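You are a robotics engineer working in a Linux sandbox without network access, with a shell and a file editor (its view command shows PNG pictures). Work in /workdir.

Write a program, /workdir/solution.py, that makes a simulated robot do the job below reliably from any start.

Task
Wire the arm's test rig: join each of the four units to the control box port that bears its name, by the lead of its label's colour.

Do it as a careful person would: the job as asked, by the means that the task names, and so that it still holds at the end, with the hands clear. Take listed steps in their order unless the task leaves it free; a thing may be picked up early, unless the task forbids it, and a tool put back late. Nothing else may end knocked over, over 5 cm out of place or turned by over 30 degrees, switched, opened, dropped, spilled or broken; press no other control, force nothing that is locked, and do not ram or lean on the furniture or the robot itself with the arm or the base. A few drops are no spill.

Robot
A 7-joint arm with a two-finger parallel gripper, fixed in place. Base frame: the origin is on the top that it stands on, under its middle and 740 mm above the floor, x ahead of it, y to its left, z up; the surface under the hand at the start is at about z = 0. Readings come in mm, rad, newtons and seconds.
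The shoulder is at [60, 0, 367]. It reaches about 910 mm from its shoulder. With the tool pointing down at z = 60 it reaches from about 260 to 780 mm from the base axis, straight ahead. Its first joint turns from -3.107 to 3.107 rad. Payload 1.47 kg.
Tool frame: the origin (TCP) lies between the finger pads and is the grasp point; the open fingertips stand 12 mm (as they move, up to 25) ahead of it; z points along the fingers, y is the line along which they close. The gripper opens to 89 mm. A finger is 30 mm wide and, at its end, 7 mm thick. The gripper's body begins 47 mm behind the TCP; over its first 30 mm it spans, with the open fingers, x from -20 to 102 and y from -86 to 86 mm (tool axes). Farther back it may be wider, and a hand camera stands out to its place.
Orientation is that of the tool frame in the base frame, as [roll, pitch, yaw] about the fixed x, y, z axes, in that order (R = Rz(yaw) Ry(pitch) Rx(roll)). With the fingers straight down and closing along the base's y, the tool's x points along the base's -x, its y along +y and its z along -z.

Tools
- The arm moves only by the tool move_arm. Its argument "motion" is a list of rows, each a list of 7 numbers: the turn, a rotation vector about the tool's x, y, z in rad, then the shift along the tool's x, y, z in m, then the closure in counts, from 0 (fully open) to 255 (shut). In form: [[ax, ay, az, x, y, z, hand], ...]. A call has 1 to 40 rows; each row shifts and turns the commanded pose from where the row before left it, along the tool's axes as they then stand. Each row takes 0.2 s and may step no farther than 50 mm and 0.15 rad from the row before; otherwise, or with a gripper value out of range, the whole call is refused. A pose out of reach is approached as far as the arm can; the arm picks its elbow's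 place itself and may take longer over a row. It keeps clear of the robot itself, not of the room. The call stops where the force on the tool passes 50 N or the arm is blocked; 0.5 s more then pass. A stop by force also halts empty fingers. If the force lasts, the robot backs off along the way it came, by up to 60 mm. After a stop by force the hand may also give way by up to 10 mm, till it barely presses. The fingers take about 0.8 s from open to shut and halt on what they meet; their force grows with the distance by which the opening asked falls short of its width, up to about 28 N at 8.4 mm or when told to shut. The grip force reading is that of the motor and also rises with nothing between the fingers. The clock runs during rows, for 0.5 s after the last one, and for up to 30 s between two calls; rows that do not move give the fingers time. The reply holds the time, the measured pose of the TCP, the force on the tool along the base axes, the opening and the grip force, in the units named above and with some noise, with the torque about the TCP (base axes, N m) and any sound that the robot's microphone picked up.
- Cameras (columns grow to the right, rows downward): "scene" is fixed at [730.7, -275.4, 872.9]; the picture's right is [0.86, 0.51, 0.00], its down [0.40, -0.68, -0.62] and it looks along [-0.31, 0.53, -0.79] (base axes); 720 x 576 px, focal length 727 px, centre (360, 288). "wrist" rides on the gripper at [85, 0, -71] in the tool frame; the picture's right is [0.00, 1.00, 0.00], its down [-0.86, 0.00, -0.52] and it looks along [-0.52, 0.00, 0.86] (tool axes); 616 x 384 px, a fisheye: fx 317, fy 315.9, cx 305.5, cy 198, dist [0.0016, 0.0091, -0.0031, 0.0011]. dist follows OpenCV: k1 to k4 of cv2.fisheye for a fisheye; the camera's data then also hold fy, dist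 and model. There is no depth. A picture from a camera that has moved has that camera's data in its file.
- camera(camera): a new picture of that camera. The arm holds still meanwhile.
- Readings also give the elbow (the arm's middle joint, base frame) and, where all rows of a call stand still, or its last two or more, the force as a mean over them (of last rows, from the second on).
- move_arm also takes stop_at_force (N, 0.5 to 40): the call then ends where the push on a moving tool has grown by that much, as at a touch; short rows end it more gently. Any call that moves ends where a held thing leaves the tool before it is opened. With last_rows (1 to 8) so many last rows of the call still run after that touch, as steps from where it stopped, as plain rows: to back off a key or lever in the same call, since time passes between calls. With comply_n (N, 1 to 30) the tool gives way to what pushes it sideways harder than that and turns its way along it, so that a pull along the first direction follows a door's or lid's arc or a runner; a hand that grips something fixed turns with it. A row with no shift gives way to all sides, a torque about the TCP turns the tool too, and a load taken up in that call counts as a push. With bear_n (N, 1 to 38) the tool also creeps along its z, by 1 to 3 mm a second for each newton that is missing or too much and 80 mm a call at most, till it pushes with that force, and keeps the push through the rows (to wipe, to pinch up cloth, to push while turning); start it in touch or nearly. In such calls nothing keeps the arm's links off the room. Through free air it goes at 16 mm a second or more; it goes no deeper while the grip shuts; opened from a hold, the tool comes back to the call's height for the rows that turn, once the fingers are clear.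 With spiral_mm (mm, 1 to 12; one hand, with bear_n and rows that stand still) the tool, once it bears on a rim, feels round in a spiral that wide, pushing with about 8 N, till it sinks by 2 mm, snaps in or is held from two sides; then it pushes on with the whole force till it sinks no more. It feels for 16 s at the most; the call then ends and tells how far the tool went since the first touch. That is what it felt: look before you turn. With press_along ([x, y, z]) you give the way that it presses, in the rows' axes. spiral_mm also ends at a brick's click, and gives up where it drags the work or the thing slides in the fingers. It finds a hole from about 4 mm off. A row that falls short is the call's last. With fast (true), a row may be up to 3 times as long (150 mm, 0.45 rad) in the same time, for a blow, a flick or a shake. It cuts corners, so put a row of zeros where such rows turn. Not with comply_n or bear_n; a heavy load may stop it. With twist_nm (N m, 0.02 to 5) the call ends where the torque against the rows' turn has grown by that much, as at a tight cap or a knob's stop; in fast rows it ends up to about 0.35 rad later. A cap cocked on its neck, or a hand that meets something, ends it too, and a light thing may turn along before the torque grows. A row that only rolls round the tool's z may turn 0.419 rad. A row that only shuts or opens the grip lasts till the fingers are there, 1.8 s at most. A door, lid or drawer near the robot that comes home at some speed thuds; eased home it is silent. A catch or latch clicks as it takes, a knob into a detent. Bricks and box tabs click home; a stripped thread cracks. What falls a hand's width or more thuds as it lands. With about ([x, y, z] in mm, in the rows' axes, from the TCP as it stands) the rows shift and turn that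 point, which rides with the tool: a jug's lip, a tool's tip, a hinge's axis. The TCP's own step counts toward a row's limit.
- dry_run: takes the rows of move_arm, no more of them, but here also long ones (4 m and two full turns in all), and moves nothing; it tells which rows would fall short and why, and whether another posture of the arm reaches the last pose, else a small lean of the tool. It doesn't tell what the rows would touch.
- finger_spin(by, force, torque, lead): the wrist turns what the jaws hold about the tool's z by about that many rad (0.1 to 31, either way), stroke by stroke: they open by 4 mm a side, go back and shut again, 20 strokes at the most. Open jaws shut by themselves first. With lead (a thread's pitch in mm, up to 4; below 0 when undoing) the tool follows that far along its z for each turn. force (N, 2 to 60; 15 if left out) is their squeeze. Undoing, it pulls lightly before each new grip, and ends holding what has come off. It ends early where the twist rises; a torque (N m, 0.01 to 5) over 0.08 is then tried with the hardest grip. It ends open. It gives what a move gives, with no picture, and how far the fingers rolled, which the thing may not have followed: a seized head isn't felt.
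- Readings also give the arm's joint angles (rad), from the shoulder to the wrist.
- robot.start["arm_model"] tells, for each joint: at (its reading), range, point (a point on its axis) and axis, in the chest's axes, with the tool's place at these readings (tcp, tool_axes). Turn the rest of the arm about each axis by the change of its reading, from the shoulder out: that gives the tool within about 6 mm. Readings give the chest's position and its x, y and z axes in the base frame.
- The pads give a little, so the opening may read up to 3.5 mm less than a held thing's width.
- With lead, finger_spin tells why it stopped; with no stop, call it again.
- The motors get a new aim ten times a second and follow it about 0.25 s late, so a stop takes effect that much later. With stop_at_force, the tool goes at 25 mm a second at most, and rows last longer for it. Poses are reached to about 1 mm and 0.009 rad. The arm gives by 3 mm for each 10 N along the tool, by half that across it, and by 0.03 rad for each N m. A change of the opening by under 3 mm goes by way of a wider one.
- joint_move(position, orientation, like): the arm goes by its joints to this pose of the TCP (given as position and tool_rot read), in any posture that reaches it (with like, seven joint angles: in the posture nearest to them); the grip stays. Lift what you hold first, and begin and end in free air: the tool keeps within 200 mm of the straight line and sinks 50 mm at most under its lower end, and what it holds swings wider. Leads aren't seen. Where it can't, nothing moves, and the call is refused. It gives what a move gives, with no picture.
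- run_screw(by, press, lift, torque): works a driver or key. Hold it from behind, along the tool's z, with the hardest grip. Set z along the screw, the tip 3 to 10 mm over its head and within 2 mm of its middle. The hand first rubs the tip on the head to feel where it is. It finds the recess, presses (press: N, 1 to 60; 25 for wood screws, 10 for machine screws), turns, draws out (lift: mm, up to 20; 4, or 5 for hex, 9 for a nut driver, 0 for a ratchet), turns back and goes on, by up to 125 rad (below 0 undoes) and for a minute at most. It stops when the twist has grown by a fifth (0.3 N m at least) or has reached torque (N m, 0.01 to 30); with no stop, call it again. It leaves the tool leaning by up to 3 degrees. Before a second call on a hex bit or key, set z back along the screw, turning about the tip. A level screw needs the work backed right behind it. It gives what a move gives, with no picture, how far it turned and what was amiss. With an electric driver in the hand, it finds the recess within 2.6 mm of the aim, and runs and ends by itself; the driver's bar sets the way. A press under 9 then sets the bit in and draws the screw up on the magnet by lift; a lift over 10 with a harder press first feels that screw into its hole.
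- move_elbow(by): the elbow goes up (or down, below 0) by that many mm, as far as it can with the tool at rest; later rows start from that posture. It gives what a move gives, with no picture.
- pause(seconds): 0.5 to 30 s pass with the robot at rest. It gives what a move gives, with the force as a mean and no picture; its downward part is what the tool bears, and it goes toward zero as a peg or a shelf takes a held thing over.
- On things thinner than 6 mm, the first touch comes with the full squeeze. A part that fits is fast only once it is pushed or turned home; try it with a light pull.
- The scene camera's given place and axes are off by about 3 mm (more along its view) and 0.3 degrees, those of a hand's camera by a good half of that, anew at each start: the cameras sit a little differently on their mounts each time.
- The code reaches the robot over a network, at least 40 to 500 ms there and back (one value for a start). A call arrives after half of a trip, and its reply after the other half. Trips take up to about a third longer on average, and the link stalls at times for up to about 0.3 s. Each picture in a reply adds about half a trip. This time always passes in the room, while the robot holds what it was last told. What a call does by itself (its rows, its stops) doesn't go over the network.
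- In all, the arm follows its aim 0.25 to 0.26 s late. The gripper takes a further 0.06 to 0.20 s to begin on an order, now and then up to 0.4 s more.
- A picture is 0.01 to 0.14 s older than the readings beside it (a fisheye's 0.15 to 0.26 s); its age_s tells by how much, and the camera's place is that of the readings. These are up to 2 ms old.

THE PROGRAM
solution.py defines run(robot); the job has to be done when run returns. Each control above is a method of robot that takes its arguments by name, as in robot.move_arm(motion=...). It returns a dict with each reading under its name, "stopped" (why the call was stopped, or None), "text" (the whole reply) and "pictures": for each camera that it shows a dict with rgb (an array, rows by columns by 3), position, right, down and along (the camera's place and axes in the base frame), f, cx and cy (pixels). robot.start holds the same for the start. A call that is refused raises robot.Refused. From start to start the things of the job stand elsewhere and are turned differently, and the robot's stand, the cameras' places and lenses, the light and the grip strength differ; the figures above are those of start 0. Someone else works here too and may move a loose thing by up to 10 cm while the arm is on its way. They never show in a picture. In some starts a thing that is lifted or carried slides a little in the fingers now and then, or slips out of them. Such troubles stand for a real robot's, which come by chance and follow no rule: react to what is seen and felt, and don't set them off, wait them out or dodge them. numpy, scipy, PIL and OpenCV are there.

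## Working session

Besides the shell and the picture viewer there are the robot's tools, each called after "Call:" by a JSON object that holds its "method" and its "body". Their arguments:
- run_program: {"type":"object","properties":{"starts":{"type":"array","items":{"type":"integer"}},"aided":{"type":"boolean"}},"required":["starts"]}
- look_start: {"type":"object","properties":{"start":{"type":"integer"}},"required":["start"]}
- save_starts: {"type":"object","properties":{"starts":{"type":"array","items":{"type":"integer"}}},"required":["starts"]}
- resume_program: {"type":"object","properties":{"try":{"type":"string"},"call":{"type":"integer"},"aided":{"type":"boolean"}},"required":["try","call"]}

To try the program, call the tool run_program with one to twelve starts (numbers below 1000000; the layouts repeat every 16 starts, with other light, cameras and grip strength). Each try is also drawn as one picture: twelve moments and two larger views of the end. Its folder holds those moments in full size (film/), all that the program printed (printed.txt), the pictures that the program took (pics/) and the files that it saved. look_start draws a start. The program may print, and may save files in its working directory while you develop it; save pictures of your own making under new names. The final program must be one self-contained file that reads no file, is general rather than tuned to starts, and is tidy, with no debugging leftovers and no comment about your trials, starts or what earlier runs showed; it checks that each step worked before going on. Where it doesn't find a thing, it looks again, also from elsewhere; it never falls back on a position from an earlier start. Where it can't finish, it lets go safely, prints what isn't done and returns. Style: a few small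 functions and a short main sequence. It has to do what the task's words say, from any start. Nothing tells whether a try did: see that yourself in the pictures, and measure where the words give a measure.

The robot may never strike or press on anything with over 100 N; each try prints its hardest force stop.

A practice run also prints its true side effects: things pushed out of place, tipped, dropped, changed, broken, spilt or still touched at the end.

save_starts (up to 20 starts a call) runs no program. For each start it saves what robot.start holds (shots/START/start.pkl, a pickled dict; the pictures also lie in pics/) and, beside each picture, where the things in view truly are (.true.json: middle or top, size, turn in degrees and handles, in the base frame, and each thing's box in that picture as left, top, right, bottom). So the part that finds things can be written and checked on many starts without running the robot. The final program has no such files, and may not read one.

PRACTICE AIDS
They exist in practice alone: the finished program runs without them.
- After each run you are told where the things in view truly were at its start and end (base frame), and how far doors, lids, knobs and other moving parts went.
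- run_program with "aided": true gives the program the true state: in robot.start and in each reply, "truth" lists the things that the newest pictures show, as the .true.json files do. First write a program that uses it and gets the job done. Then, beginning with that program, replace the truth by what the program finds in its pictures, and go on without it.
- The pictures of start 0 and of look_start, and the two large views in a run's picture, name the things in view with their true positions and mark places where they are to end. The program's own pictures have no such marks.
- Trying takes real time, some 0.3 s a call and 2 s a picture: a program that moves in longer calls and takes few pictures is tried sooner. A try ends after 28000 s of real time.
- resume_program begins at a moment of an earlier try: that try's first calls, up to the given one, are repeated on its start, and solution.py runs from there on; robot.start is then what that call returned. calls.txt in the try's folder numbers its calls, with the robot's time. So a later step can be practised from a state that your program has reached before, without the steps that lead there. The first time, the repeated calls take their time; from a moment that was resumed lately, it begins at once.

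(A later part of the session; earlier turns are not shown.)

Call:
{"method": "run_program", "body": {"starts": [2,7,8,9,10,11]}}

```text
start 2: the program ran to its end; ended at 602 s after 349 calls; force stops 0; side effects: none; picture: runs/014_start2/film.png
truly, at the start (base frame, mm): red lead middle [437.0, 153.0, 3.0]; red plug middle [354.0, 242.0, 8.0], turned 21.0 degrees; red plug middle [438.0, 274.0, 8.0], turned 21.0 degrees; blue lead middle [228.0, 94.0, 3.0]; blue plug middle [153.0, 187.0, 8.0], turned 17.0 degrees; blue plug middle [239.0, 213.0, 8.0], turned 17.0 degrees; yellow lead middle [758.0, 150.0, 3.0]; yellow plug middle [735.0, 269.0, 8.0], turned 33.0 degrees; yellow plug middle [659.0, 221.0, 8.0], turned 33.0 degrees; green lead middle [574.0, 116.0, 3.0]; green plug middle [601.0, 234.0, 8.0], turned 9.0 degrees; green plug middle [512.0, 220.0, 8.0], turned 9.0 degrees
truly, at the end (base frame, mm): red lead middle [311.0, 225.0, 22.0]; red plug middle [195.0, 322.0, 45.0], turned 0.0 degrees; red plug middle [428.0, 322.0, 45.0], turned -1.0 degrees; blue lead middle [332.0, 214.0, 23.0]; blue plug middle [285.0, 321.0, 45.0], turned 0.0 degrees; blue plug middle [384.0, 321.0, 45.0], turned 0.0 degrees; yellow lead middle [548.0, 214.0, 23.0]; yellow plug middle [615.0, 323.0, 45.0], turned 0.0 degrees; yellow plug middle [516.0, 323.0, 45.0], turned 0.0 degrees; green lead middle [590.0, 224.0, 26.0]; green plug middle [705.0, 322.0, 45.0], turned 0.0 degrees; green plug middle [472.0, 322.0, 45.0], turned 0.0 degrees
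truly, parts that move: left wardrobe door turns from 0 (shut) to 100 (open) degrees: 0 at the start, 0 to 0 on the way, 0 at the end
tep 518.2 yellow [590.38 259.31] 32 -165 1
   dry every row is in reach
      look [-0.96  0.76 -1.37] 524.7 [0.674, 0.485, -0.223, 2.033, 0.309, 0.394, 2.808] [207.7, 103.1, 602.7]
      fit yellow [589.24 259.43] 31.4 [(0.86, 4), (0.76, 0)]
      look [-1.14  0.7  -1.23] 529.5 [0.611, 0.661, -0.134, 2.005, 0.396, 0.232, 2.735] [245.2, 121.3, 566.6]
      fit yellow [588.85 259.11] 32.3 [(0.86, 4), (0.79, 0)]
   crowding 0 0
   stopped stopped in row 8: the force on the tool changed by as much as was asked; the commanded pose now lies on the ro [580.96 253.3   26.97] [0.3, -0.6, 1.1]
   down [ 1.35  0.04 -0.56] [0.3, -0.6, 1.1]
   shut 16.4 27.2 [-0.3, -0.9, 0.4]
      look [-1.    0.61 -1.25] 546.1 [0.274, 0.852, 0.18, 1.641, 0.19, 0.569, 1.805] [304.0, 79.8, 519.2]
      held 0.83 [0. 0.] 0.0 [-4.43  0.   21.56]
   aim [-17.98  -0.24   0.66]
   stopped stopped in row 16: the force on the tool changed by as much as was asked; the commanded pose now lies on the r [614.3  310.61  64.75] [-0.5, -1.4, 1.3]
   pushed 17 0.4 snap [-0.38 -0.02  0.06] [-0.5, -1.4, 1.3] 16.4 551.8
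      look [-1.01  0.46 -1.24] 555.9 [0.26, 0.73, 0.173, 1.682, 0.206, 0.651, 1.796] [282.9, 69.5, 550.8]
      seat yellow 1.0 0.84
      look [-1.28  0.63 -1.26] 561.4 [0.126, 0.815, 0.253, 1.522, 0.3, 0.723, 1.644] [306.5, 42.6, 531.2]
      seat green 1.5 0.75
      seat yellow 1.5 0.79
      look [-1.08  0.67 -1.29] 566.5 [0.07, 0.421, 0.403, 2.224, 0.525, 0.414, 1.531] [222.1, 29.4, 614.6]
      seat yellow 3.5 0.82
   stopped stopped in row 7: the force on the tool changed by as much as was asked; the commanded pose now lies on the ro [514.92 308.77  65.21] [0.3, -1.1, 1.0]
   pushed 17 1.2 None [-1.19  0.42  0.18] [0.3, -1.1, 1.0] 15.9 577.8
   stopped stopped in row 11: the force on the tool changed by as much as was asked; the commanded pose now lies on the r [515.12 308.87  64.81] [-0.2, -1.6, -0.1]
   pushed 27 1.1 None [-1.09  0.22 -0.22] [-0.2, -1.6, -0.1] 15.9 580.8
      look [-1.05  0.91 -0.98] 585.1 [0.269, 0.51, 0.234, 2.094, 0.291, 0.445, 1.778] [237.2, 62.3, 597.5]
      seat yellow 1.0 0.84
      seat green 1.0 0.77
      look [-0.86  0.61 -1.26] 591.1 [0.021, 0.248, 0.583, 2.505, 0.775, 0.284, 1.412] [172.5, 31.5, 639.8]
      seat red 2.0 0.77
      seat blue 1.5 0.82
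      look [-1.07  0.92 -1.03] 596.0 [0.161, -0.119, 0.899, 2.848, 1.546, 0.279, 1.148] [50.1, 38.5, 663.0]
      seat blue 1.0 0.77
      seat red 1.5 0.79
All four leads are plugged in.
END 602.1

start 7: the program ran to its end; ended at 603 s after 396 calls; force stops 0; side effects: none; picture: runs/014_start7/film.png
truly, at the start (base frame, mm): red lead middle [313.0, 150.0, 4.0]; red plug middle [338.0, 273.0, 8.0], turned -35.0 degrees; red plug middle [412.0, 213.0, 8.0], turned -30.0 degrees; blue lead middle [284.0, 128.0, 3.0]; blue plug middle [187.0, 197.0, 8.0], turned 35.0 degrees; blue plug middle [262.0, 247.0, 8.0], turned 28.0 degrees; yellow lead middle [595.0, 78.0, 3.0]; yellow plug middle [692.0, 150.0, 8.0], turned -32.0 degrees; yellow plug middle [616.0, 197.0, 8.0], turned -32.0 degrees; green lead middle [559.0, 179.0, 8.0]; green plug middle [599.0, 293.0, 8.0], turned 3.0 degrees; green plug middle [510.0, 287.0, 8.0], turned 3.0 degrees
truly, at the end (base frame, mm): red lead middle [313.0, 225.0, 21.0]; red plug middle [195.0, 322.0, 45.0], turned 1.0 degrees; red plug middle [428.0, 322.0, 45.0], turned 0.0 degrees; blue lead middle [331.0, 217.0, 23.0]; blue plug middle [285.0, 320.0, 44.0], turned 0.0 degrees; blue plug middle [384.0, 321.0, 45.0], turned 0.0 degrees; yellow lead middle [565.0, 213.0, 22.0]; yellow plug middle [615.0, 323.0, 45.0], turned 0.0 degrees; yellow plug middle [516.0, 323.0, 45.0], turned 0.0 degrees; green lead middle [588.0, 226.0, 24.0]; green plug middle [705.0, 322.0, 45.0], turned 0.0 degrees; green plug middle [472.0, 322.0, 45.0], turned 0.0 degrees
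, 2.859, -0.021, 0.606, 1.656] [13.9, -4.0, 663.7]
   plans 28 327
   dry every row is in reach
   dry every row is in reach
   tow blue 37 [348.61  92.99   4.5 ] 67 [396.42  78.38   4.5 ] 113
   stopped stopped in row 8: the force on the tool changed by as much as was asked; the commanded pose now lies on the ro [347.38  92.11  25.25] [-0.4, -0.1, -1.0]
   down [-1.23 -0.88 -0.63] [-0.4, -0.1, -1.0]
   shut 3.6 27.5 [-0.4, 0.8, -0.6]
      look [ 0.95  0.43 -1.07] 549.2 [0.086, -0.136, -0.248, 2.414, 0.286, 0.922, 1.229] [71.4, -14.8, 663.4]
      fit blue [401.04 146.84] 79.1 [(0.74, 4), (0.7, 0)]
step 549.2 blue [401.04 146.84] 79 66 5
   dry every row is in reach
      look [ 1.15  0.38 -0.96] 554.0 [0.318, -0.042, 0.026, 2.707, 0.579, 0.405, 1.578] [101.4, 14.4, 660.0]
      fit blue [401.29 147.49] 78.6 [(0.85, 4), (0.74, 0)]
      look [ 1.07  0.49 -1.03] 558.2 [0.281, 0.264, 0.134, 2.623, 1.044, 0.209, 1.157] [180.4, 44.2, 634.1]
      fit blue [401.42 147.04] 77.1 [(0.83, 4), (0.78, 0)]
   crowding 0 0
   stopped stopped in row 8: the force on the tool changed by as much as was asked; the commanded pose now lies on the ro [398.97 136.59  27.17] [0.3, 0.1, 0.4]
   down [-0.01  0.22 -0.36] [0.3, 0.1, 0.4]
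   shut 16.0 27.7 [-0.1, -0.4, 0.6]
      look [ 1.04  0.38 -1.22] 568.8 [0.583, 0.436, 0.171, 2.435, 0.824, 0.155, 1.501] [198.3, 100.5, 609.8]
      held 0.7 [ 0.   -0.82] -0.4 [-5.97  0.   22.09]
   aim [-18.11  -0.11   0.76]
   stopped stopped in row 15: the force on the tool changed by as much as was asked; the commanded pose now lies on the r [385.04 308.58  64.98] [-0.6, -0.2, 0.2]
   pushed 17 0.6 snap [-0.61 -0.    0.16] [-0.6, -0.2, 0.2] 16.0 576.5
      look [ 0.8   0.2  -1.07] 580.3 [0.675, 0.246, 0.031, 2.494, 0.684, 0.298, 1.628] [154.1, 76.7, 638.1]
      seat blue 1.0 0.84
      look [ 0.93  0.03 -1.05] 586.0 [0.356, 0.799, -0.052, 1.503, 0.593, 0.803, 1.48] [291.1, 84.1, 530.8]
      seat green 1.5 0.75
      seat yellow 2.0 0.79
      look [ 0.95  0.67 -0.91] 590.5 [0.419, 0.394, 0.058, 2.21, 0.789, 0.475, 1.344] [206.6, 67.6, 616.7]
      seat yellow 2.5 0.8
      seat green 1.0 0.78
      look [ 0.87  0.17 -0.88] 594.4 [0.456, 0.215, 0.155, 2.48, 0.956, 0.36, 1.283] [159.1, 58.2, 642.4]
      seat red 2.0 0.78
      seat blue 0.5 0.81
      look [ 0.97  0.27 -0.92] 598.6 [0.646, -0.082, 0.417, 2.852, 1.527, 0.22, 1.152] [64.1, 31.9, 662.1]
      seat blue 2.0 0.77
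      seat red 2.0 0.75
All four leads are plugged in.
END 603.4

start 8: the program ran to its end; ended at 503 s after 322 calls; force stops 0; side effects: none; picture: runs/014_start8/film.png
truly, at the start (base frame, mm): red lead middle [337.0, 129.0, 3.0]; red plug middle [294.0, 243.0, 8.0], turned -1.0 degrees; red plug middle [384.0, 241.0, 8.0], turned -1.0 degrees; blue lead middle [222.0, 77.0, 3.0]; blue plug middle [167.0, 182.0, 8.0], turned 5.0 degrees; blue plug middle [257.0, 191.0, 8.0], turned 5.0 degrees; yellow lead middle [730.0, 143.0, 3.0]; yellow plug middle [712.0, 263.0, 8.0], turned 30.0 degrees; yellow plug middle [635.0, 218.0, 8.0], turned 30.0 degrees; green lead middle [553.0, 158.0, 3.0]; green plug middle [548.0, 279.0, 8.0], turned 24.0 degrees; green plug middle [466.0, 242.0, 8.0], turned 24.0 degrees
truly, at the end (base frame, mm): red lead middle [311.0, 225.0, 22.0]; red plug middle [195.0, 322.0, 45.0], turned 0.0 degrees; red plug middle [428.0, 322.0, 45.0], turned 0.0 degrees; blue lead middle [336.0, 213.0, 23.0]; blue plug middle [285.0, 321.0, 45.0], turned 0.0 degrees; blue plug middle [384.0, 321.0, 45.0], turned 0.0 degrees; yellow lead middle [583.0, 220.0, 22.0]; yellow plug middle [615.0, 323.0, 45.0], turned 0.0 degrees; yellow plug middle [516.0, 323.0, 45.0], turned 0.0 degrees; green lead middle [588.0, 226.0, 21.0]; green plug middle [705.0, 322.0, 45.0], turned 0.0 degrees; green plug middle [472.0, 322.0, 45.0], turned 0.0 degrees
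truly, parts that move: left wardrobe door turns from 0 (shut) to 100 (open) degrees: 0 at the start, 0 to 0 on the way, 0 at the end
31.42  48.42   4.5 ] 50
   stopped stopped in row 8: the force on the tool changed by as much as was asked; the commanded pose now lies on the ro [635.65 157.64  25.23] [-0.9, -0.6, 0.7]
   down [ 0.63  0.74 -0.65] [-0.9, -0.6, 0.7]
   shut 3.2 28.0 [-0.2, -0.2, 0.8]
   stopped stopped in row 17: the force on the tool changed by as much as was asked; the commanded pose now lies on the r [536.95  59.44  35.43] [0.0, 2.9, 0.0]
      look [-1.07  1.23 -1.29] 444.3 [-0.009, -0.623, 0.031, 2.82, 0.339, 0.967, 1.391] [-68.4, 2.0, 637.1]
      fit yellow [579.41 145.05] 16.3 [(0.75, 4), (0.72, 0)]
step 444.3 yellow [579.41 145.05] 16 -165 2
   dry every row is in reach
      look [-1.12  1.11 -1.35] 451.0 [0.325, 0.342, -0.049, 2.255, 0.065, 0.284, 3.079] [200.1, 47.5, 624.7]
      fit yellow [579.66 145.36] 17.7 [(0.86, 4), (0.75, 0)]
      look [-1.11  1.38 -1.28] 455.4 [0.407, 0.552, -0.096, 2.213, 0.375, 0.131, 2.796] [242.8, 75.0, 587.6]
      fit yellow [579.71 144.86] 16.6 [(0.84, 4), (0.78, 0)]
   crowding 0 0
   stopped stopped in row 8: the force on the tool changed by as much as was asked; the commanded pose now lies on the ro [570.59 141.88  26.92] [-1.0, 0.6, 0.0]
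   down [ 1.36  0.13 -0.61] [-1.0, 0.6, 0.0]
   shut 16.0 27.5 [0.2, -0.3, -0.1]
      look [-1.    1.27 -1.32] 469.4 [0.269, 0.848, 0.183, 1.646, 0.185, 0.564, 1.808] [298.5, 76.9, 521.0]
      held 0.83 [0.82 0.  ] 0.0 [-5.03  0.   21.56]
   aim [-17.73  -0.4    0.74]
   stopped stopped in row 15: the force on the tool changed by as much as was asked; the commanded pose now lies on the r [614.2  310.47  64.58] [-1.0, 0.0, 0.1]
   pushed 17 0.5 snap [-0.53 -0.3   0.04] [-1.0, 0.0, 0.1] 16.0 475.6
      look [-0.99  1.06 -1.31] 479.2 [0.258, 0.73, 0.176, 1.686, 0.202, 0.641, 1.799] [284.7, 69.1, 546.6]
      seat yellow 1.0 0.83
      look [-1.11  1.13 -1.4 ] 484.2 [0.117, 0.817, 0.258, 1.522, 0.297, 0.73, 1.644] [304.9, 42.1, 530.7]
      seat green 0.5 0.72
      seat yellow 1.5 0.78
      look [-0.75  1.29 -1.24] 488.7 [0.059, 0.421, 0.417, 2.234, 0.531, 0.398, 1.522] [223.1, 32.9, 616.1]
      seat yellow 2.5 0.79
      seat green 0.5 0.77
      look [-1.03  1.29 -1.15] 492.6 [-0.023, 0.255, 0.62, 2.506, 0.754, 0.279, 1.424] [173.2, 28.3, 641.2]
      seat red 1.0 0.79
      seat blue 0.5 0.82
      look [-1.13  1.18 -1.33] 497.3 [0.098, -0.124, 0.956, 2.85, 1.566, 0.29, 1.122] [49.2, 42.1, 663.4]
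      seat blue 0.5 0.76
      seat red 1.0 0.77
All four leads are plugged in.
END 503.3

start 9: the program ran to its end; ended at 2172 s after 1252 calls; force stops 0; side effects: none; picture: runs/014_start9/film.png
truly, at the start (base frame, mm): red lead middle [168.0, -387.0, 3.0]; red plug middle [282.0, -348.0, 8.0], turned -93.0 degrees; red plug middle [278.0, -438.0, 8.0], turned -93.0 degrees; blue lead middle [170.0, -194.0, 3.0]; blue plug middle [287.0, -219.0, 8.0], turned -124.0 degrees; blue plug middle [236.0, -293.0, 8.0], turned -124.0 degrees; yellow lead middle [78.0, -576.0, 3.0]; yellow plug middle [192.0, -619.0, 8.0], turned -89.0 degrees; yellow plug middle [190.0, -529.0, 8.0], turned -89.0 degrees; green lead middle [143.0, -541.0, 4.0]; green plug middle [260.0, -569.0, 8.0], turned -82.0 degrees; green plug middle [247.0, -480.0, 8.0], turned -82.0 degrees
truly, at the end (base frame, mm): red lead middle [224.0, -311.0, 27.0]; red plug middle [322.0, -195.0, 45.0], turned -90.0 degrees; red plug middle [322.0, -428.0, 45.0], turned -90.0 degrees; blue lead middle [214.0, -336.0, 22.0]; blue plug middle [321.0, -285.0, 45.0], turned -90.0 degrees; blue plug middle [321.0, -384.0, 45.0], turned -90.0 degrees; yellow lead middle [213.0, -561.0, 23.0]; yellow plug middle [323.0, -615.0, 45.0], turned -90.0 degrees; yellow plug middle [323.0, -516.0, 45.0], turned -90.0 degrees; green lead middle [187.0, -521.0, 22.0]; green plug middle [133.0, -565.0, 9.0], turned 99.0 degrees; green plug middle [322.0, -472.0, 45.0], turned -89.0 degrees
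 0.082, 0.41, 0.187, 1.189, 1.742]
   pushed 17 19.1 None [-19.14   2.69   2.24] [0.4, 0.6, 0.7] 15.9 2063.0
      look [ 0.77 -1.68 -1.21] 2066.5 [-1.347, 1.538, 0.096, 0.323, 0.164, 1.223, 1.744] [129.3, -283.7, 325.1]
      held 0.77 [ 0.82 -0.82] -0.4 [-6.17 -0.   21.73]
   aim [-19.24   3.14  -1.12]
   SHORT [ 296.27 -703.58   62.99] [ 327.11 -706.74   62.92] [-1.347, 1.532, 0.183, 0.344, 0.063, 1.201, 1.78]
   pushed 17 13.8 None [-13.84   3.15  -1.42] [-12.0, 1.1, 0.7] 15.9 2078.8
      look [ 0.97 -1.44 -1.15] 2082.3 [-1.363, 1.501, 0.199, 0.398, 0.068, 1.183, 1.761] [128.8, -287.4, 334.2]
      held 0.77 [ 0.82 -0.82] -0.4 [-6.17 -0.   21.73]
   aim [-18.95   3.68   0.74]
   SHORT [ 296.77 -703.14   65.75] [ 327.11 -704.94   64.92] [-1.356, 1.522, 0.227, 0.358, 0.016, 1.201, 1.791]
   pushed 17 13.3 None [-13.35   3.58   1.34] [-11.2, 1.5, 0.1] 15.9 2094.4
      look [ 0.78 -1.45 -1.55] 2097.6 [-1.372, 1.511, 0.243, 0.386, 0.03, 1.19, 1.766] [132.0, -287.6, 334.5]
      held 0.79 [ 0.82 -0.82] -0.4 [-6.17 -0.   21.73]
   aim [-18.94   2.77   0.43]
   SHORT [ 295.98 -703.85   65.75] [ 327.11 -708.54   64.92] [-1.367, 1.518, 0.257, 0.367, -0.003, 1.196, 1.782]
   pushed 17 14.1 None [-14.14   2.88   1.33] [-0.4, -0.1, -1.2] 15.9 2108.7
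Setback: the green plug did not go in.
      look [ 0.92 -1.65 -1.22] 2127.3 [-1.868, 0.433, 0.234, 1.705, 0.185, 1.045, 1.396] [23.1, -167.1, 613.5]
      fit green [ 177.6  -660.09] -4.3 [(0.65, 4), (0.62, 0)]
step 2127.3 green [ 177.6  -660.09] -4 -255 19
      look [ 0.97 -1.61 -1.29] 2133.4 [-1.663, 0.771, 0.091, 1.361, -0.072, 1.012, 1.576] [41.2, -245.3, 539.5]
   plans 8 60
   dry every row is in reach
   dry every row is in reach
   tow green 36 [ 129.75 -656.89    4.5 ] -7 [  99.99 -697.07    4.5 ] 32
   stopped stopped in row 8: the force on the tool changed by as much as was asked; the commanded pose now lies on the ro [ 130.37 -658.01   25.21] [0.5, -0.2, 1.3]
   down [ 0.62 -1.12 -0.67] [0.5, -0.2, 1.3]
   shut 3.4 28.3 [0.0, -0.5, -0.2]
      look [ 0.85 -1.83 -1.15] 2158.3 [-1.859, 0.428, 0.223, 1.71, 0.19, 1.038, 1.386] [23.5, -164.5, 609.4]
      fit green [ 141.33 -566.32] -172.3 [(0.69, 4), (0.59, 0)]
step 2158.3 green [ 141.33 -566.32] -172 -255 20
      look [ 0.46 -1.57 -1.38] 2164.4 [-1.581, 0.478, 0.133, 1.852, -0.077, 0.82, 1.73] [64.8, -180.0, 602.8]
   plans 7 0
Setback: no way was found to draw the green plug into the open.
Not done: these leads are not fully plugged in: green.
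END 2171.5

start 10: the program ran to its end; ended at 916 s after 596 calls; force stops 0; side effects: none; picture: runs/014_start10/film.png
truly, at the start (base frame, mm): red lead middle [475.0, 84.0, 5.0]; red plug middle [433.0, 197.0, 8.0], turned -3.0 degrees; red plug middle [523.0, 195.0, 8.0], turned -1.0 degrees; blue lead middle [235.0, 153.0, 3.0]; blue plug middle [206.0, 269.0, 8.0], turned -8.0 degrees; blue plug middle [296.0, 255.0, 8.0], turned -8.0 degrees; yellow lead middle [607.0, 124.0, 4.0]; yellow plug middle [709.0, 190.0, 8.0], turned -35.0 degrees; yellow plug middle [635.0, 242.0, 8.0], turned -35.0 degrees; green lead middle [552.0, 163.0, 4.0]; green plug middle [581.0, 280.0, 8.0], turned 7.0 degrees; green plug middle [492.0, 268.0, 8.0], turned 7.0 degrees
truly, at the end (base frame, mm): red lead middle [177.0, 143.0, 13.0]; red plug middle [195.0, 322.0, 45.0], turned 0.0 degrees; red plug middle [294.0, 68.0, 8.0], turned -78.0 degrees; blue lead middle [336.0, 213.0, 23.0]; blue plug middle [285.0, 321.0, 45.0], turned 0.0 degrees; blue plug middle [384.0, 321.0, 45.0], turned 0.0 degrees; yellow lead middle [554.0, 228.0, 19.0]; yellow plug middle [516.0, 323.0, 45.0], turned 0.0 degrees; yellow plug middle [671.0, 280.0, 9.0], turned -53.0 degrees; green lead middle [573.0, 236.0, 20.0]; green plug middle [703.0, 319.0, 45.0], turned -7.0 degrees; green plug middle [472.0, 322.0, 45.0], turned 0.0 degrees
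1, 0.627]
   SHORT [205.62  23.57  99.32] [571.12  54.26 255.  ] [0.956, -1.412, -1.627, 3.164, -1.564, 1.501, 0.628]
Setback: the hand could not be raised.
   SHORT [205.62  23.57  99.32] [205.62  23.57 144.32] [0.956, -1.412, -1.627, 3.164, -1.564, 1.501, 0.628]
   SHORT [205.62  23.57  99.32] [451.13 -15.75 255.  ] [0.956, -1.412, -1.627, 3.164, -1.564, 1.501, 0.628]
Setback: the hand could not be raised.
   SHORT [205.62  23.57  99.32] [205.62  23.57 144.32] [0.956, -1.412, -1.627, 3.164, -1.564, 1.501, 0.628]
      look [ 1.3  -0.16 -1.17] 870.9 [0.316, -0.161, -0.293, 2.445, 0.284, 0.862, 1.407] [65.3, -17.9, 665.1]
      fit red [291.6  66.9] 9.7 [(0.7, 4), (0.6, 0)]
step 870.9 red [291.6  66.9] 10 22 11
   dry would fall short: row 6, 7, 8, 9 (row 6: the arm would meet the robot's body; short by 5.0 mm and 0.035 rad; another posture of the arm reaches the last pose)
      look [ 1.1   0.09 -1.53] 875.9 [0.051, -0.681, -0.145, 3.089, -0.129, 0.737, 1.604] [-82.6, -15.0, 627.3]
   plans 28 10
Setback: no way was found to draw the red plug into the open.
      look [ 1.1   0.04 -1.  ] 882.5 [-0.028, -0.614, 0.047, 2.813, 0.347, 0.967, 1.384] [-64.9, 6.0, 636.8]
      fit red [292.74  67.57] 10.3 [(0.77, 4), (0.62, 0)]
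step 882.5 red [292.74  67.57] 10 22 12
   dry would fall short: row 6, 7, 8, 9 (row 6: joint 4, 7 at its end (1 is at the shoulder); short by 18.0 mm and 0.227 rad; another posture of the arm reaches the last pose)
      look [ 0.96 -0.07 -1.19] 886.9 [-0.152, -0.682, 0.157, 3.086, 0.155, 0.74, 1.422] [-83.1, 29.8, 626.9]
   plans 28 2
Setback: no way was found to draw the red plug into the open.
      look [ 1.06  0.06 -1.04] 894.0 [-0.129, 0.23, 0.148, 1.986, 0.276, 0.948, 1.417] [177.3, -7.6, 642.2]
      fit yellow [669.97 279.75] 33.2 [(0.6, 4), (0.58, 0)]
step 894.0 yellow [669.97 279.75] 33 -165 6
   dry every row is in reach
      look [ 1.35 -0.   -0.93] 899.5 [0.49, 0.679, -0.077, 1.677, 0.162, 0.531, 2.871] [260.3, 101.8, 560.8]
      fit yellow [670.07 279.32] 38.0 [(0.78, 4), (0.7, 0)]
      look [ 0.89  0.03 -1.13] 904.2 [0.438, 0.853, -0.019, 1.628, 0.197, 0.414, 2.738] [293.1, 107.8, 519.7]
      fit yellow [670.15 279.3 ] 37.1 [(0.74, 4), (0.7, 0)]
   crowding 192 35
      look [ 1.02 -0.17 -1.  ] 910.0 [0.134, 0.496, 0.086, 1.82, -0.051, 0.82, 1.817] [244.4, 29.2, 600.0]
   plans 28 0
Setback: no way was found to draw the yellow plug into the open.
Not done: these leads are not fully plugged in: red, yellow.
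END 915.9

start 11: the program ran to its end; ended at 683 s after 474 calls; force stops 0; side effects: none; picture: runs/014_start11/film.png
truly, at the start (base frame, mm): red lead middle [426.0, -6.0, 3.0]; red plug middle [355.0, 92.0, 8.0], turned 14.0 degrees; red plug middle [442.0, 114.0, 8.0], turned 14.0 degrees; blue lead middle [239.0, -45.0, 3.0]; blue plug middle [178.0, 58.0, 8.0], turned 9.0 degrees; blue plug middle [267.0, 72.0, 8.0], turned 9.0 degrees; yellow lead middle [642.0, 34.0, 3.0]; yellow plug middle [716.0, 131.0, 8.0], turned -15.0 degrees; yellow plug middle [629.0, 154.0, 8.0], turned -16.0 degrees; green lead middle [584.0, 68.0, 4.0]; green plug middle [574.0, 188.0, 8.0], turned 25.0 degrees; green plug middle [495.0, 150.0, 8.0], turned 26.0 degrees
truly, at the end (base frame, mm): red lead middle [445.0, 33.0, 14.0]; red plug middle [355.0, -39.0, 8.0], turned 46.0 degrees; red plug middle [428.0, 222.0, 45.0], turned 0.0 degrees; blue lead middle [336.0, 113.0, 23.0]; blue plug middle [285.0, 221.0, 45.0], turned 0.0 degrees; blue plug middle [384.0, 221.0, 45.0], turned 0.0 degrees; yellow lead middle [651.0, 47.0, 4.0]; yellow plug middle [719.0, 130.0, 8.0], turned -15.0 degrees; yellow plug middle [702.0, 143.0, 8.0], turned -45.0 degrees; green lead middle [590.0, 126.0, 23.0]; green plug middle [705.0, 222.0, 45.0], turned 0.0 degrees; green plug middle [472.0, 222.0, 45.0], turned 0.0 degrees
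 0.57  1.26 -1.12] 595.6 [-0.361, -0.536, 0.021, 2.747, 0.297, 1.042, 1.065] [-35.3, 38.2, 644.2]
      fit red [338.51  -2.74] 137.7 [(0.76, 4), (0.64, 0)]
step 595.6 red [338.51  -2.74] 138 255 8
   dry every row is in reach
      look [ 0.41  1.11 -1.65] 600.8 [-0.173, -0.101, 0.049, 2.702, 0.218, 0.768, 0.435] [83.4, -1.3, 663.2]
      fit red [338.39  -3.5 ] 138.0 [(0.84, 4), (0.74, 0)]
      look [ 0.2   1.   -1.51] 605.0 [-0.166, 0.171, 0.065, 2.71, 0.307, 0.49, 0.346] [162.6, -12.6, 644.7]
      fit red [338.24  -3.74] 138.6 [(0.83, 4), (0.76, 0)]
   crowding 0 0
   stopped stopped in row 8: the force on the tool changed by as much as was asked; the commanded pose now lies on the ro [346.6  -12.3   26.49] [0.1, 0.5, 1.1]
   down [ 0.16 -1.32 -1.05] [0.1, 0.5, 1.1]
   shut 15.8 28.3 [-0.7, -0.4, -0.1]
Setback: the hand's way was blocked.
      look [ 0.48  1.33 -1.31] 626.4 [-0.386, 0.258, 0.216, 1.946, 0.237, 1.004, 1.264] [181.1, -37.2, 638.9]
      fit red [335.48  -3.84] 138.6 [(0.76, 4), (0.71, 0)]
step 626.4 red [335.48  -3.84] 139 255 9
      look [ 0.49  1.12 -1.31] 631.1 [-0.457, -0.129, 0.113, 2.663, 0.035, 0.611, 1.199] [73.7, -1.1, 667.0]
   plans 28 473
   dry every row is in reach
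   dry every row is in reach
   tow red 37 [385.89 -43.02   4.5 ] 150 [401.15 -90.64   4.5 ] 124
   stopped stopped in row 8: the force on the tool changed by as much as was asked; the commanded pose now lies on the ro [387.59 -42.98  25.29] [0.7, -0.1, 0.6]
   down [ 1.7   0.04 -0.59] [0.7, -0.1, 0.6]
   shut 3.9 27.7 [0.7, -0.9, 0.1]
      look [ 0.64  1.07 -1.39] 653.1 [-0.353, 0.255, 0.18, 1.944, 0.255, 1.007, 1.25] [178.1, -34.2, 636.9]
      fit red [365.48 -39.41] 142.6 [(0.78, 4), (0.72, 0)]
step 653.1 red [365.48 -39.41] 143 255 10
   dry every row is in reach
      look [ 0.49  1.22 -1.23] 658.2 [-0.4, 0.0, 0.192, 2.585, 0.155, 0.798, 0.323] [108.3, -10.3, 660.8]
      fit red [364.7  -39.22] 141.4 [(0.85, 4), (0.74, 0)]
      look [ 0.41  1.03 -1.45] 662.0 [-0.447, 0.246, 0.232, 2.588, 0.113, 0.552, 0.36] [174.1, -39.6, 640.2]
      fit red [364.88 -39.63] 142.0 [(0.83, 4), (0.77, 0)]
   crowding 0 0
   stopped stopped in row 8: the force on the tool changed by as much as was asked; the commanded pose now lies on the ro [373.61 -48.37  26.85] [-0.3, -0.3, -0.4]
   down [ 0.11 -2.01 -0.68] [-0.3, -0.3, -0.4]
   shut 15.9 28.1 [-0.2, 0.7, 0.7]
Setback: the hand's way was blocked.
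Not done: these leads are not fully plugged in: red, yellow.
END 682.7
```

```bash
cd /workdir && ls && wc -l src/*.py && cat src/a_head.py src/b_pic.py src/c_rig.py
```

```text
base.py
build.py
dv.py
lg.sh
lib0.py
mont.py
pics
runs
shots
sol.py
solution.py
src
start0
t1.py
t2.py
t3.py
t4.py
t5.py
t6.py
t7.py
v
x1.py
x2.py
   76 src/a_head.py
   59 src/b_pic.py
  124 src/c_rig.py
  142 src/cc_plugs.py
  103 src/d_arm.py
   51 src/dd_bench.py
   47 src/e_survey.py
  319 src/f_act.py
  921 total
"""Wire the test rig: plug each coloured lead into its unit and into the port of the same name.

Lengths are in mm and angles in rad. The hand works with its camera behind the fingers, so that
the camera looks along a held plug at the socket.
"""
from dataclasses import dataclass

import cv2
import numpy as np
from scipy import ndimage
from scipy.optimize import least_squares, linear_sum_assignment
from scipy.spatial.transform import Rotation

UP = np.array([0.0, 0.0, 1.0])

# Each colour's offset from the table's colour, in r, g, b shares.
COLOURS = {"red": (0.27, -0.135, -0.135), "blue": (-0.18, -0.085, 0.265),
           "yellow": (0.125, 0.06, -0.185), "green": (-0.115, 0.17, -0.055)}

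# The rig: heights of sockets and labels on its front.
SOCKET_Z, LABEL_Z = 45.0, 64.0

# A plug's body (length, width, height), the boot behind it and the longest metal tip.
BODY = np.array([28.0, 16.0, 15.0])
BOOT, TIP = 10.0, 14.0
CABLE_SPAN = 350.0      # how far apart two places on a lead's ends may be taken
SEATED = 2.8            # the gap that shows between a plug that is home and the front, at most

VIEWPOINTS = ((0, 0), (120, 0), (-120, 0), (0, 70))     # over the table: to the left, farther back
FINGER_ROW = 238        # the open fingers show below this row of the hand's picture
OPENING = 25.0          # of the fingers round a plug or a cable
LEANS = (0.26, 0.38)    # of the fingers toward the rig, which keeps the hand's body off the motors


class Failed(Exception):
    """A step that could not be done."""


@dataclass
class Pose:
    position: np.ndarray
    axes: np.ndarray

    def shifted(self, by):
        return Pose(self.position + by, self.axes)

    def at_least(self, z):
        return self.shifted(UP * max(0.0, z - self.position[2]))

    def apply(self, points):
        return self.position + np.asarray(points, float) @ self.axes.T

    def then(self, local):
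        return Pose(self.apply(local.position), self.axes @ local.axes)

    def inverse(self):
        return Pose(-self.position @ self.axes, self.axes.T)


def flat_pose(position, heading):
    """A level pose; its axes: ahead, left, up."""
    return Pose(np.array(position, float), Rotation.from_euler("z", heading).as_matrix())


def heading_of(vector):
    return float(np.arctan2(vector[1], vector[0]))


def wrap(angle):
    return (angle + np.pi) % (2 * np.pi) - np.pi


def grid(*axes):
    return np.stack(np.meshgrid(*axes, indexing="ij"), -1)


# ---------------------------------------------------------------- pictures

class Picture:
    """A picture with its camera's geometry and the strength of each lead colour per pixel."""

    def __init__(self, data):
        self.rgb = np.asarray(data["rgb"], np.float32)
        self.grey = self.rgb.mean(2)
        self.given = Pose(np.array(data["position"], float),
                          np.column_stack([data["right"], data["down"], data["along"]]))
        self.pose = self.given
        self.focal = np.array([data["f"], data.get("fy", data["f"])])
        self.centre = np.array([data["cx"], data["cy"]])
        self.dist = data["dist"] if data.get("model") == "fisheye" else None
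        self.colour = self._colours()

    def _colours(self):
        table = np.median(self.rgb[self.grey >= np.median(self.grey)], axis=0)
        light = cv2.GaussianBlur(self.rgb, (0, 0), 0.6) / table.astype(np.float32) + 0.03
        shares = light / light.sum(2, keepdims=True)
        around = ndimage.median_filter(shares[4::8, 4::8], (19, 19, 1))
        offset = shares - cv2.resize(around, shares.shape[1::-1])
        hues = np.array(list(COLOURS.values()), np.float32)
        size = np.linalg.norm(hues, axis=1)
        along = offset @ (hues.T / size)
        pure = along > 0.85 * np.linalg.norm(offset, axis=2, keepdims=True)
        strength = np.minimum(along / size, 1) * pure
        return {name: np.ascontiguousarray(strength[..., i]) for i, name in enumerate(COLOURS)}

    def others(self, colour):
        return np.max([layer for name, layer in self.colour.items() if name != colour], axis=0)

    def _bend(self, angle):
        return 1 + sum(k * angle ** (2 * i + 2) for i, k in enumerate(self.dist))

    def project(self, points, pose=None):
        local = (pose or self.pose).inverse().apply(points)
        side, depth = local[..., :2], local[..., 2:]
        if self.dist is None:
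            return self.centre + self.focal * side / np.maximum(depth, 1e-3)
        radius = np.linalg.norm(side, axis=-1, keepdims=True) + 1e-9
        angle = np.minimum(np.arctan2(radius, depth), 1.5)
        return self.centre + self.focal * side / radius * angle * self._bend(angle)

    def at_height(self, pixel, z):
        """Where a pixel's ray meets the level z."""
        side = (np.asarray(pixel, float) - self.centre) / self.focal
        if self.dist is not None:
            radius = np.linalg.norm(side) + 1e-9
            side = side / radius * np.tan(radius / self._bend(radius))
        ray = self.pose.axes @ np.append(side, 1.0)
        return self.pose.position + ray * (z - self.pose.position[2]) / min(ray[2], -1e-3)

    def sample(self, layer, points, outside=0.0):
        """A layer's values where the given points of the room appear."""
        pixels = np.clip(self.project(points), -99, 9999)
        return ndimage.map_coordinates(layer, [pixels[..., 1], pixels[..., 0]], order=1, cval=outside)


# ---------------------------------------------------------------- finding the rig

@dataclass(eq=False)
class Socket:
    pose: Pose              # at the hole's mouth; axes: inward, left, up
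    flat: bool              # takes a flat plug, which has to be level
    colour: str = None      # of the lead that belongs in it
    filled: bool = False
    tries: int = 0          # how often a plug was to be brought to it


def row_through(points, seen_from):
    """The pose of the upright front through the points: on the table under their middle, facing in."""
    flat = np.array(points)[:, :2]
    middle = (flat.min(0) + flat.max(0)) / 2
    normal = np.linalg.svd(flat - flat.mean(0))[2][1]
    middle += normal * ((flat.mean(0) - middle) @ normal)
    return flat_pose([*middle, 0], heading_of(normal * np.sign((middle - seen_from[:2]) @ normal)))


def label_score(pic, name, place, heading):
    """How much a place looks like a unit's front: coloured label, light plate, dark foot."""
    def patch(layer, lefts, heights):
        front = flat_pose([*place[:2], 0], heading)
        return pic.sample(layer, front.apply(grid([0], lefts, heights)), np.nan)

    plate = patch(pic.grey, [-21, -16, -11, 11, 16, 21], [33, 39, 45, 51])
    foot = patch(pic.grey, [-22, -11, 0, 11, 22], [8, 14, 21])
    label = patch(pic.colour[name], np.linspace(-17, 17, 9), [60, 62, 64, 66, 68])
    light, dark = np.percentile(plate, 15), np.percentile(foot, 80)
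    return np.nan_to_num((light - dark) / (light + dark + 1) * min(1.0, label.mean() / 0.35))


def find_row(pic):
    """The rig's front, from three or four of the units' labels; or None."""
    labels = []
    for name, strength in pic.colour.items():
        mask = cv2.morphologyEx(np.uint8(strength > 0.3), cv2.MORPH_CLOSE, np.ones((5, 5), np.uint8))
        _, _, stats, centres = cv2.connectedComponentsWithStats(mask)
        places = [pic.at_height(c, LABEL_Z) for c, s in zip(centres[1:], stats[1:]) if 25 < s[4] < 3000]
        tries = [(label_score(pic, name, p, heading_of(p - pic.pose.position) + turn), tuple(p))
                 for p in places if np.linalg.norm(p) < 1200 for turn in np.arange(-1.2, 1.3, 0.15)]
        score, place = max(tries, default=(0, None))
        if score > 0.3:
            labels.append(place)
    if len(labels) < 3:
        return None
    row = row_through(labels, pic.pose.position)
    return row if np.abs(row.inverse().apply(labels)[:, 0]).max() < 20 else None


def find_holes(pic, row):
    """Dark holes in the light plates: their places along the row, their pixels and areas."""
    local = grid([0], np.arange(-400, 400, 1 / 3), np.arange(27, 63, 1 / 3))[0]
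    front = pic.sample(pic.grey, row.apply(local))
    depth = 1 - front / (ndimage.grey_closing(front, (54, 1)) + 1)
    blobs, count = ndimage.label(depth > 0.35)
    holes = []
    for blob in range(1, count + 1):
        points = local[blobs == blob]
        centre, area = points.mean(0), len(points) / 9
        sight = row.inverse().apply(pic.pose.position) - centre
        if not (8 < area < 190 and abs(centre[2] - SOCKET_Z) < 10 and abs(sight[1]) < 1.25 * abs(sight[0])):
            continue
        rim = [(0, y, z) for y in (-11, -5, 0, 5, 11) for z in (-13, -8, 0, 8) if z or abs(y) > 5]
        light = pic.sample(pic.grey, row.apply(centre + rim)).min()
        if light > 1.4 * pic.sample(pic.grey, row.apply([centre, centre - 30 * UP]), np.inf).max():
            holes.append((centre[1], pic.project(row.apply(centre)), area))
    return holes


def place_sockets(pics, row):
    """Fit the sockets' places and the camera's mounting error to the holes in several pictures."""
    seen = sorted(((*hole, pic) for pic in pics for hole in find_holes(pic, row)), key=lambda h: h[0])
    groups = np.split(np.arange(len(seen)), np.flatnonzero(np.diff([h[0] for h in seen]) > 15) + 1)
    groups = [[seen[i] for i in group] for group in groups if len(group) > 1]
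    log("holes", [[round(h[0], 1) for h in g] for g in groups], len(seen))  # DEV
    if len(groups) != 2 * len(COLOURS):
        raise Failed(f"{len(groups)} sockets were found")

    def unpack(x):
        places = np.column_stack([x[6:].reshape(-1, 2), np.full(len(groups), SOCKET_Z)])
        return Pose(x[:3], Rotation.from_rotvec(x[3:6] / 500).as_matrix()), places

    def misfit(x):
        error, places = unpack(x)
        pixels = [pic.project(place, pic.given.then(error)) - pixel
                  for place, group in zip(places, groups) for _, pixel, _, pic in group]
        return np.concatenate([np.ravel(pixels) / 0.25, x[:6] / 1.7])

    guess = [row.apply([0, group[0][0], 0])[:2] for group in groups]
    fit = least_squares(misfit, np.append(np.zeros(6), guess), loss="soft_l1")
    error, places = unpack(fit.x)
    row = row_through(places, pics[0].pose.position)
    log("fit", fit.x[:6].round(2), "rms", (np.sqrt(np.mean(fit.fun[:-6] ** 2)) * .25).round(2), row.position.round(1), np.degrees(heading_of(row.axes[:, 0])).round(2), row.inverse().apply(places)[:, :2].round(1).tolist(), [round(np.median([h[2] for h in g])) for g in groups])  # DEV
    sockets = [Socket(Pose(place, row.axes), np.median([h[2] for h in group]) > 80)
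               for place, group in zip(places, groups)]
    return row, sockets, error


def read_label(pics, socket):
    """The lettering above a socket, normalised, and the strength of each colour behind it."""
    points = socket.pose.apply(grid([0], np.arange(-18.5, 18.6, 0.5), np.arange(14, 24.1, 0.5))[0])
    pic = max(pics, key=lambda p: np.ptp(p.project(points)[..., 0]) * (p.project(points)[..., 1].max() < FINGER_ROW))
    text = pic.sample(pic.grey, points).astype(float)
    text = ndimage.gaussian_filter(text, 1) - ndimage.gaussian_filter(text, 8)
    tints = [np.percentile(pic.sample(layer, points), 70) for layer in pic.colour.values()]
    return text / np.linalg.norm(text), tints


def assign_colours(pics, sockets):
    """Give each unit's socket its label's colour, and each port that of the unit of the same name."""
    texts, tints = zip(*(read_label(pics, socket) for socket in sockets))
    units, colours = linear_sum_assignment(tints, maximize=True)
    ports = [i for i in range(len(sockets)) if i not in units]
    likeness = np.array([[max(abs(np.sum(texts[u] * np.roll(texts[p], k, 0))) for k in range(-3, 4))
                          * (sockets[u].flat == sockets[p].flat) for p in ports] for u in units])
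    log("tints", np.round(tints, 2).max(1), units, colours, "likeness", likeness.round(2).tolist())  # DEV
    for u, p in zip(*linear_sum_assignment(likeness, maximize=True)):
        if likeness[u, p] < 0.5 or tints[units[u]][colours[u]] < 0.25:
            raise Failed("the labels could not be read")
        sockets[units[u]].colour = sockets[ports[p]].colour = list(COLOURS)[colours[u]]
```

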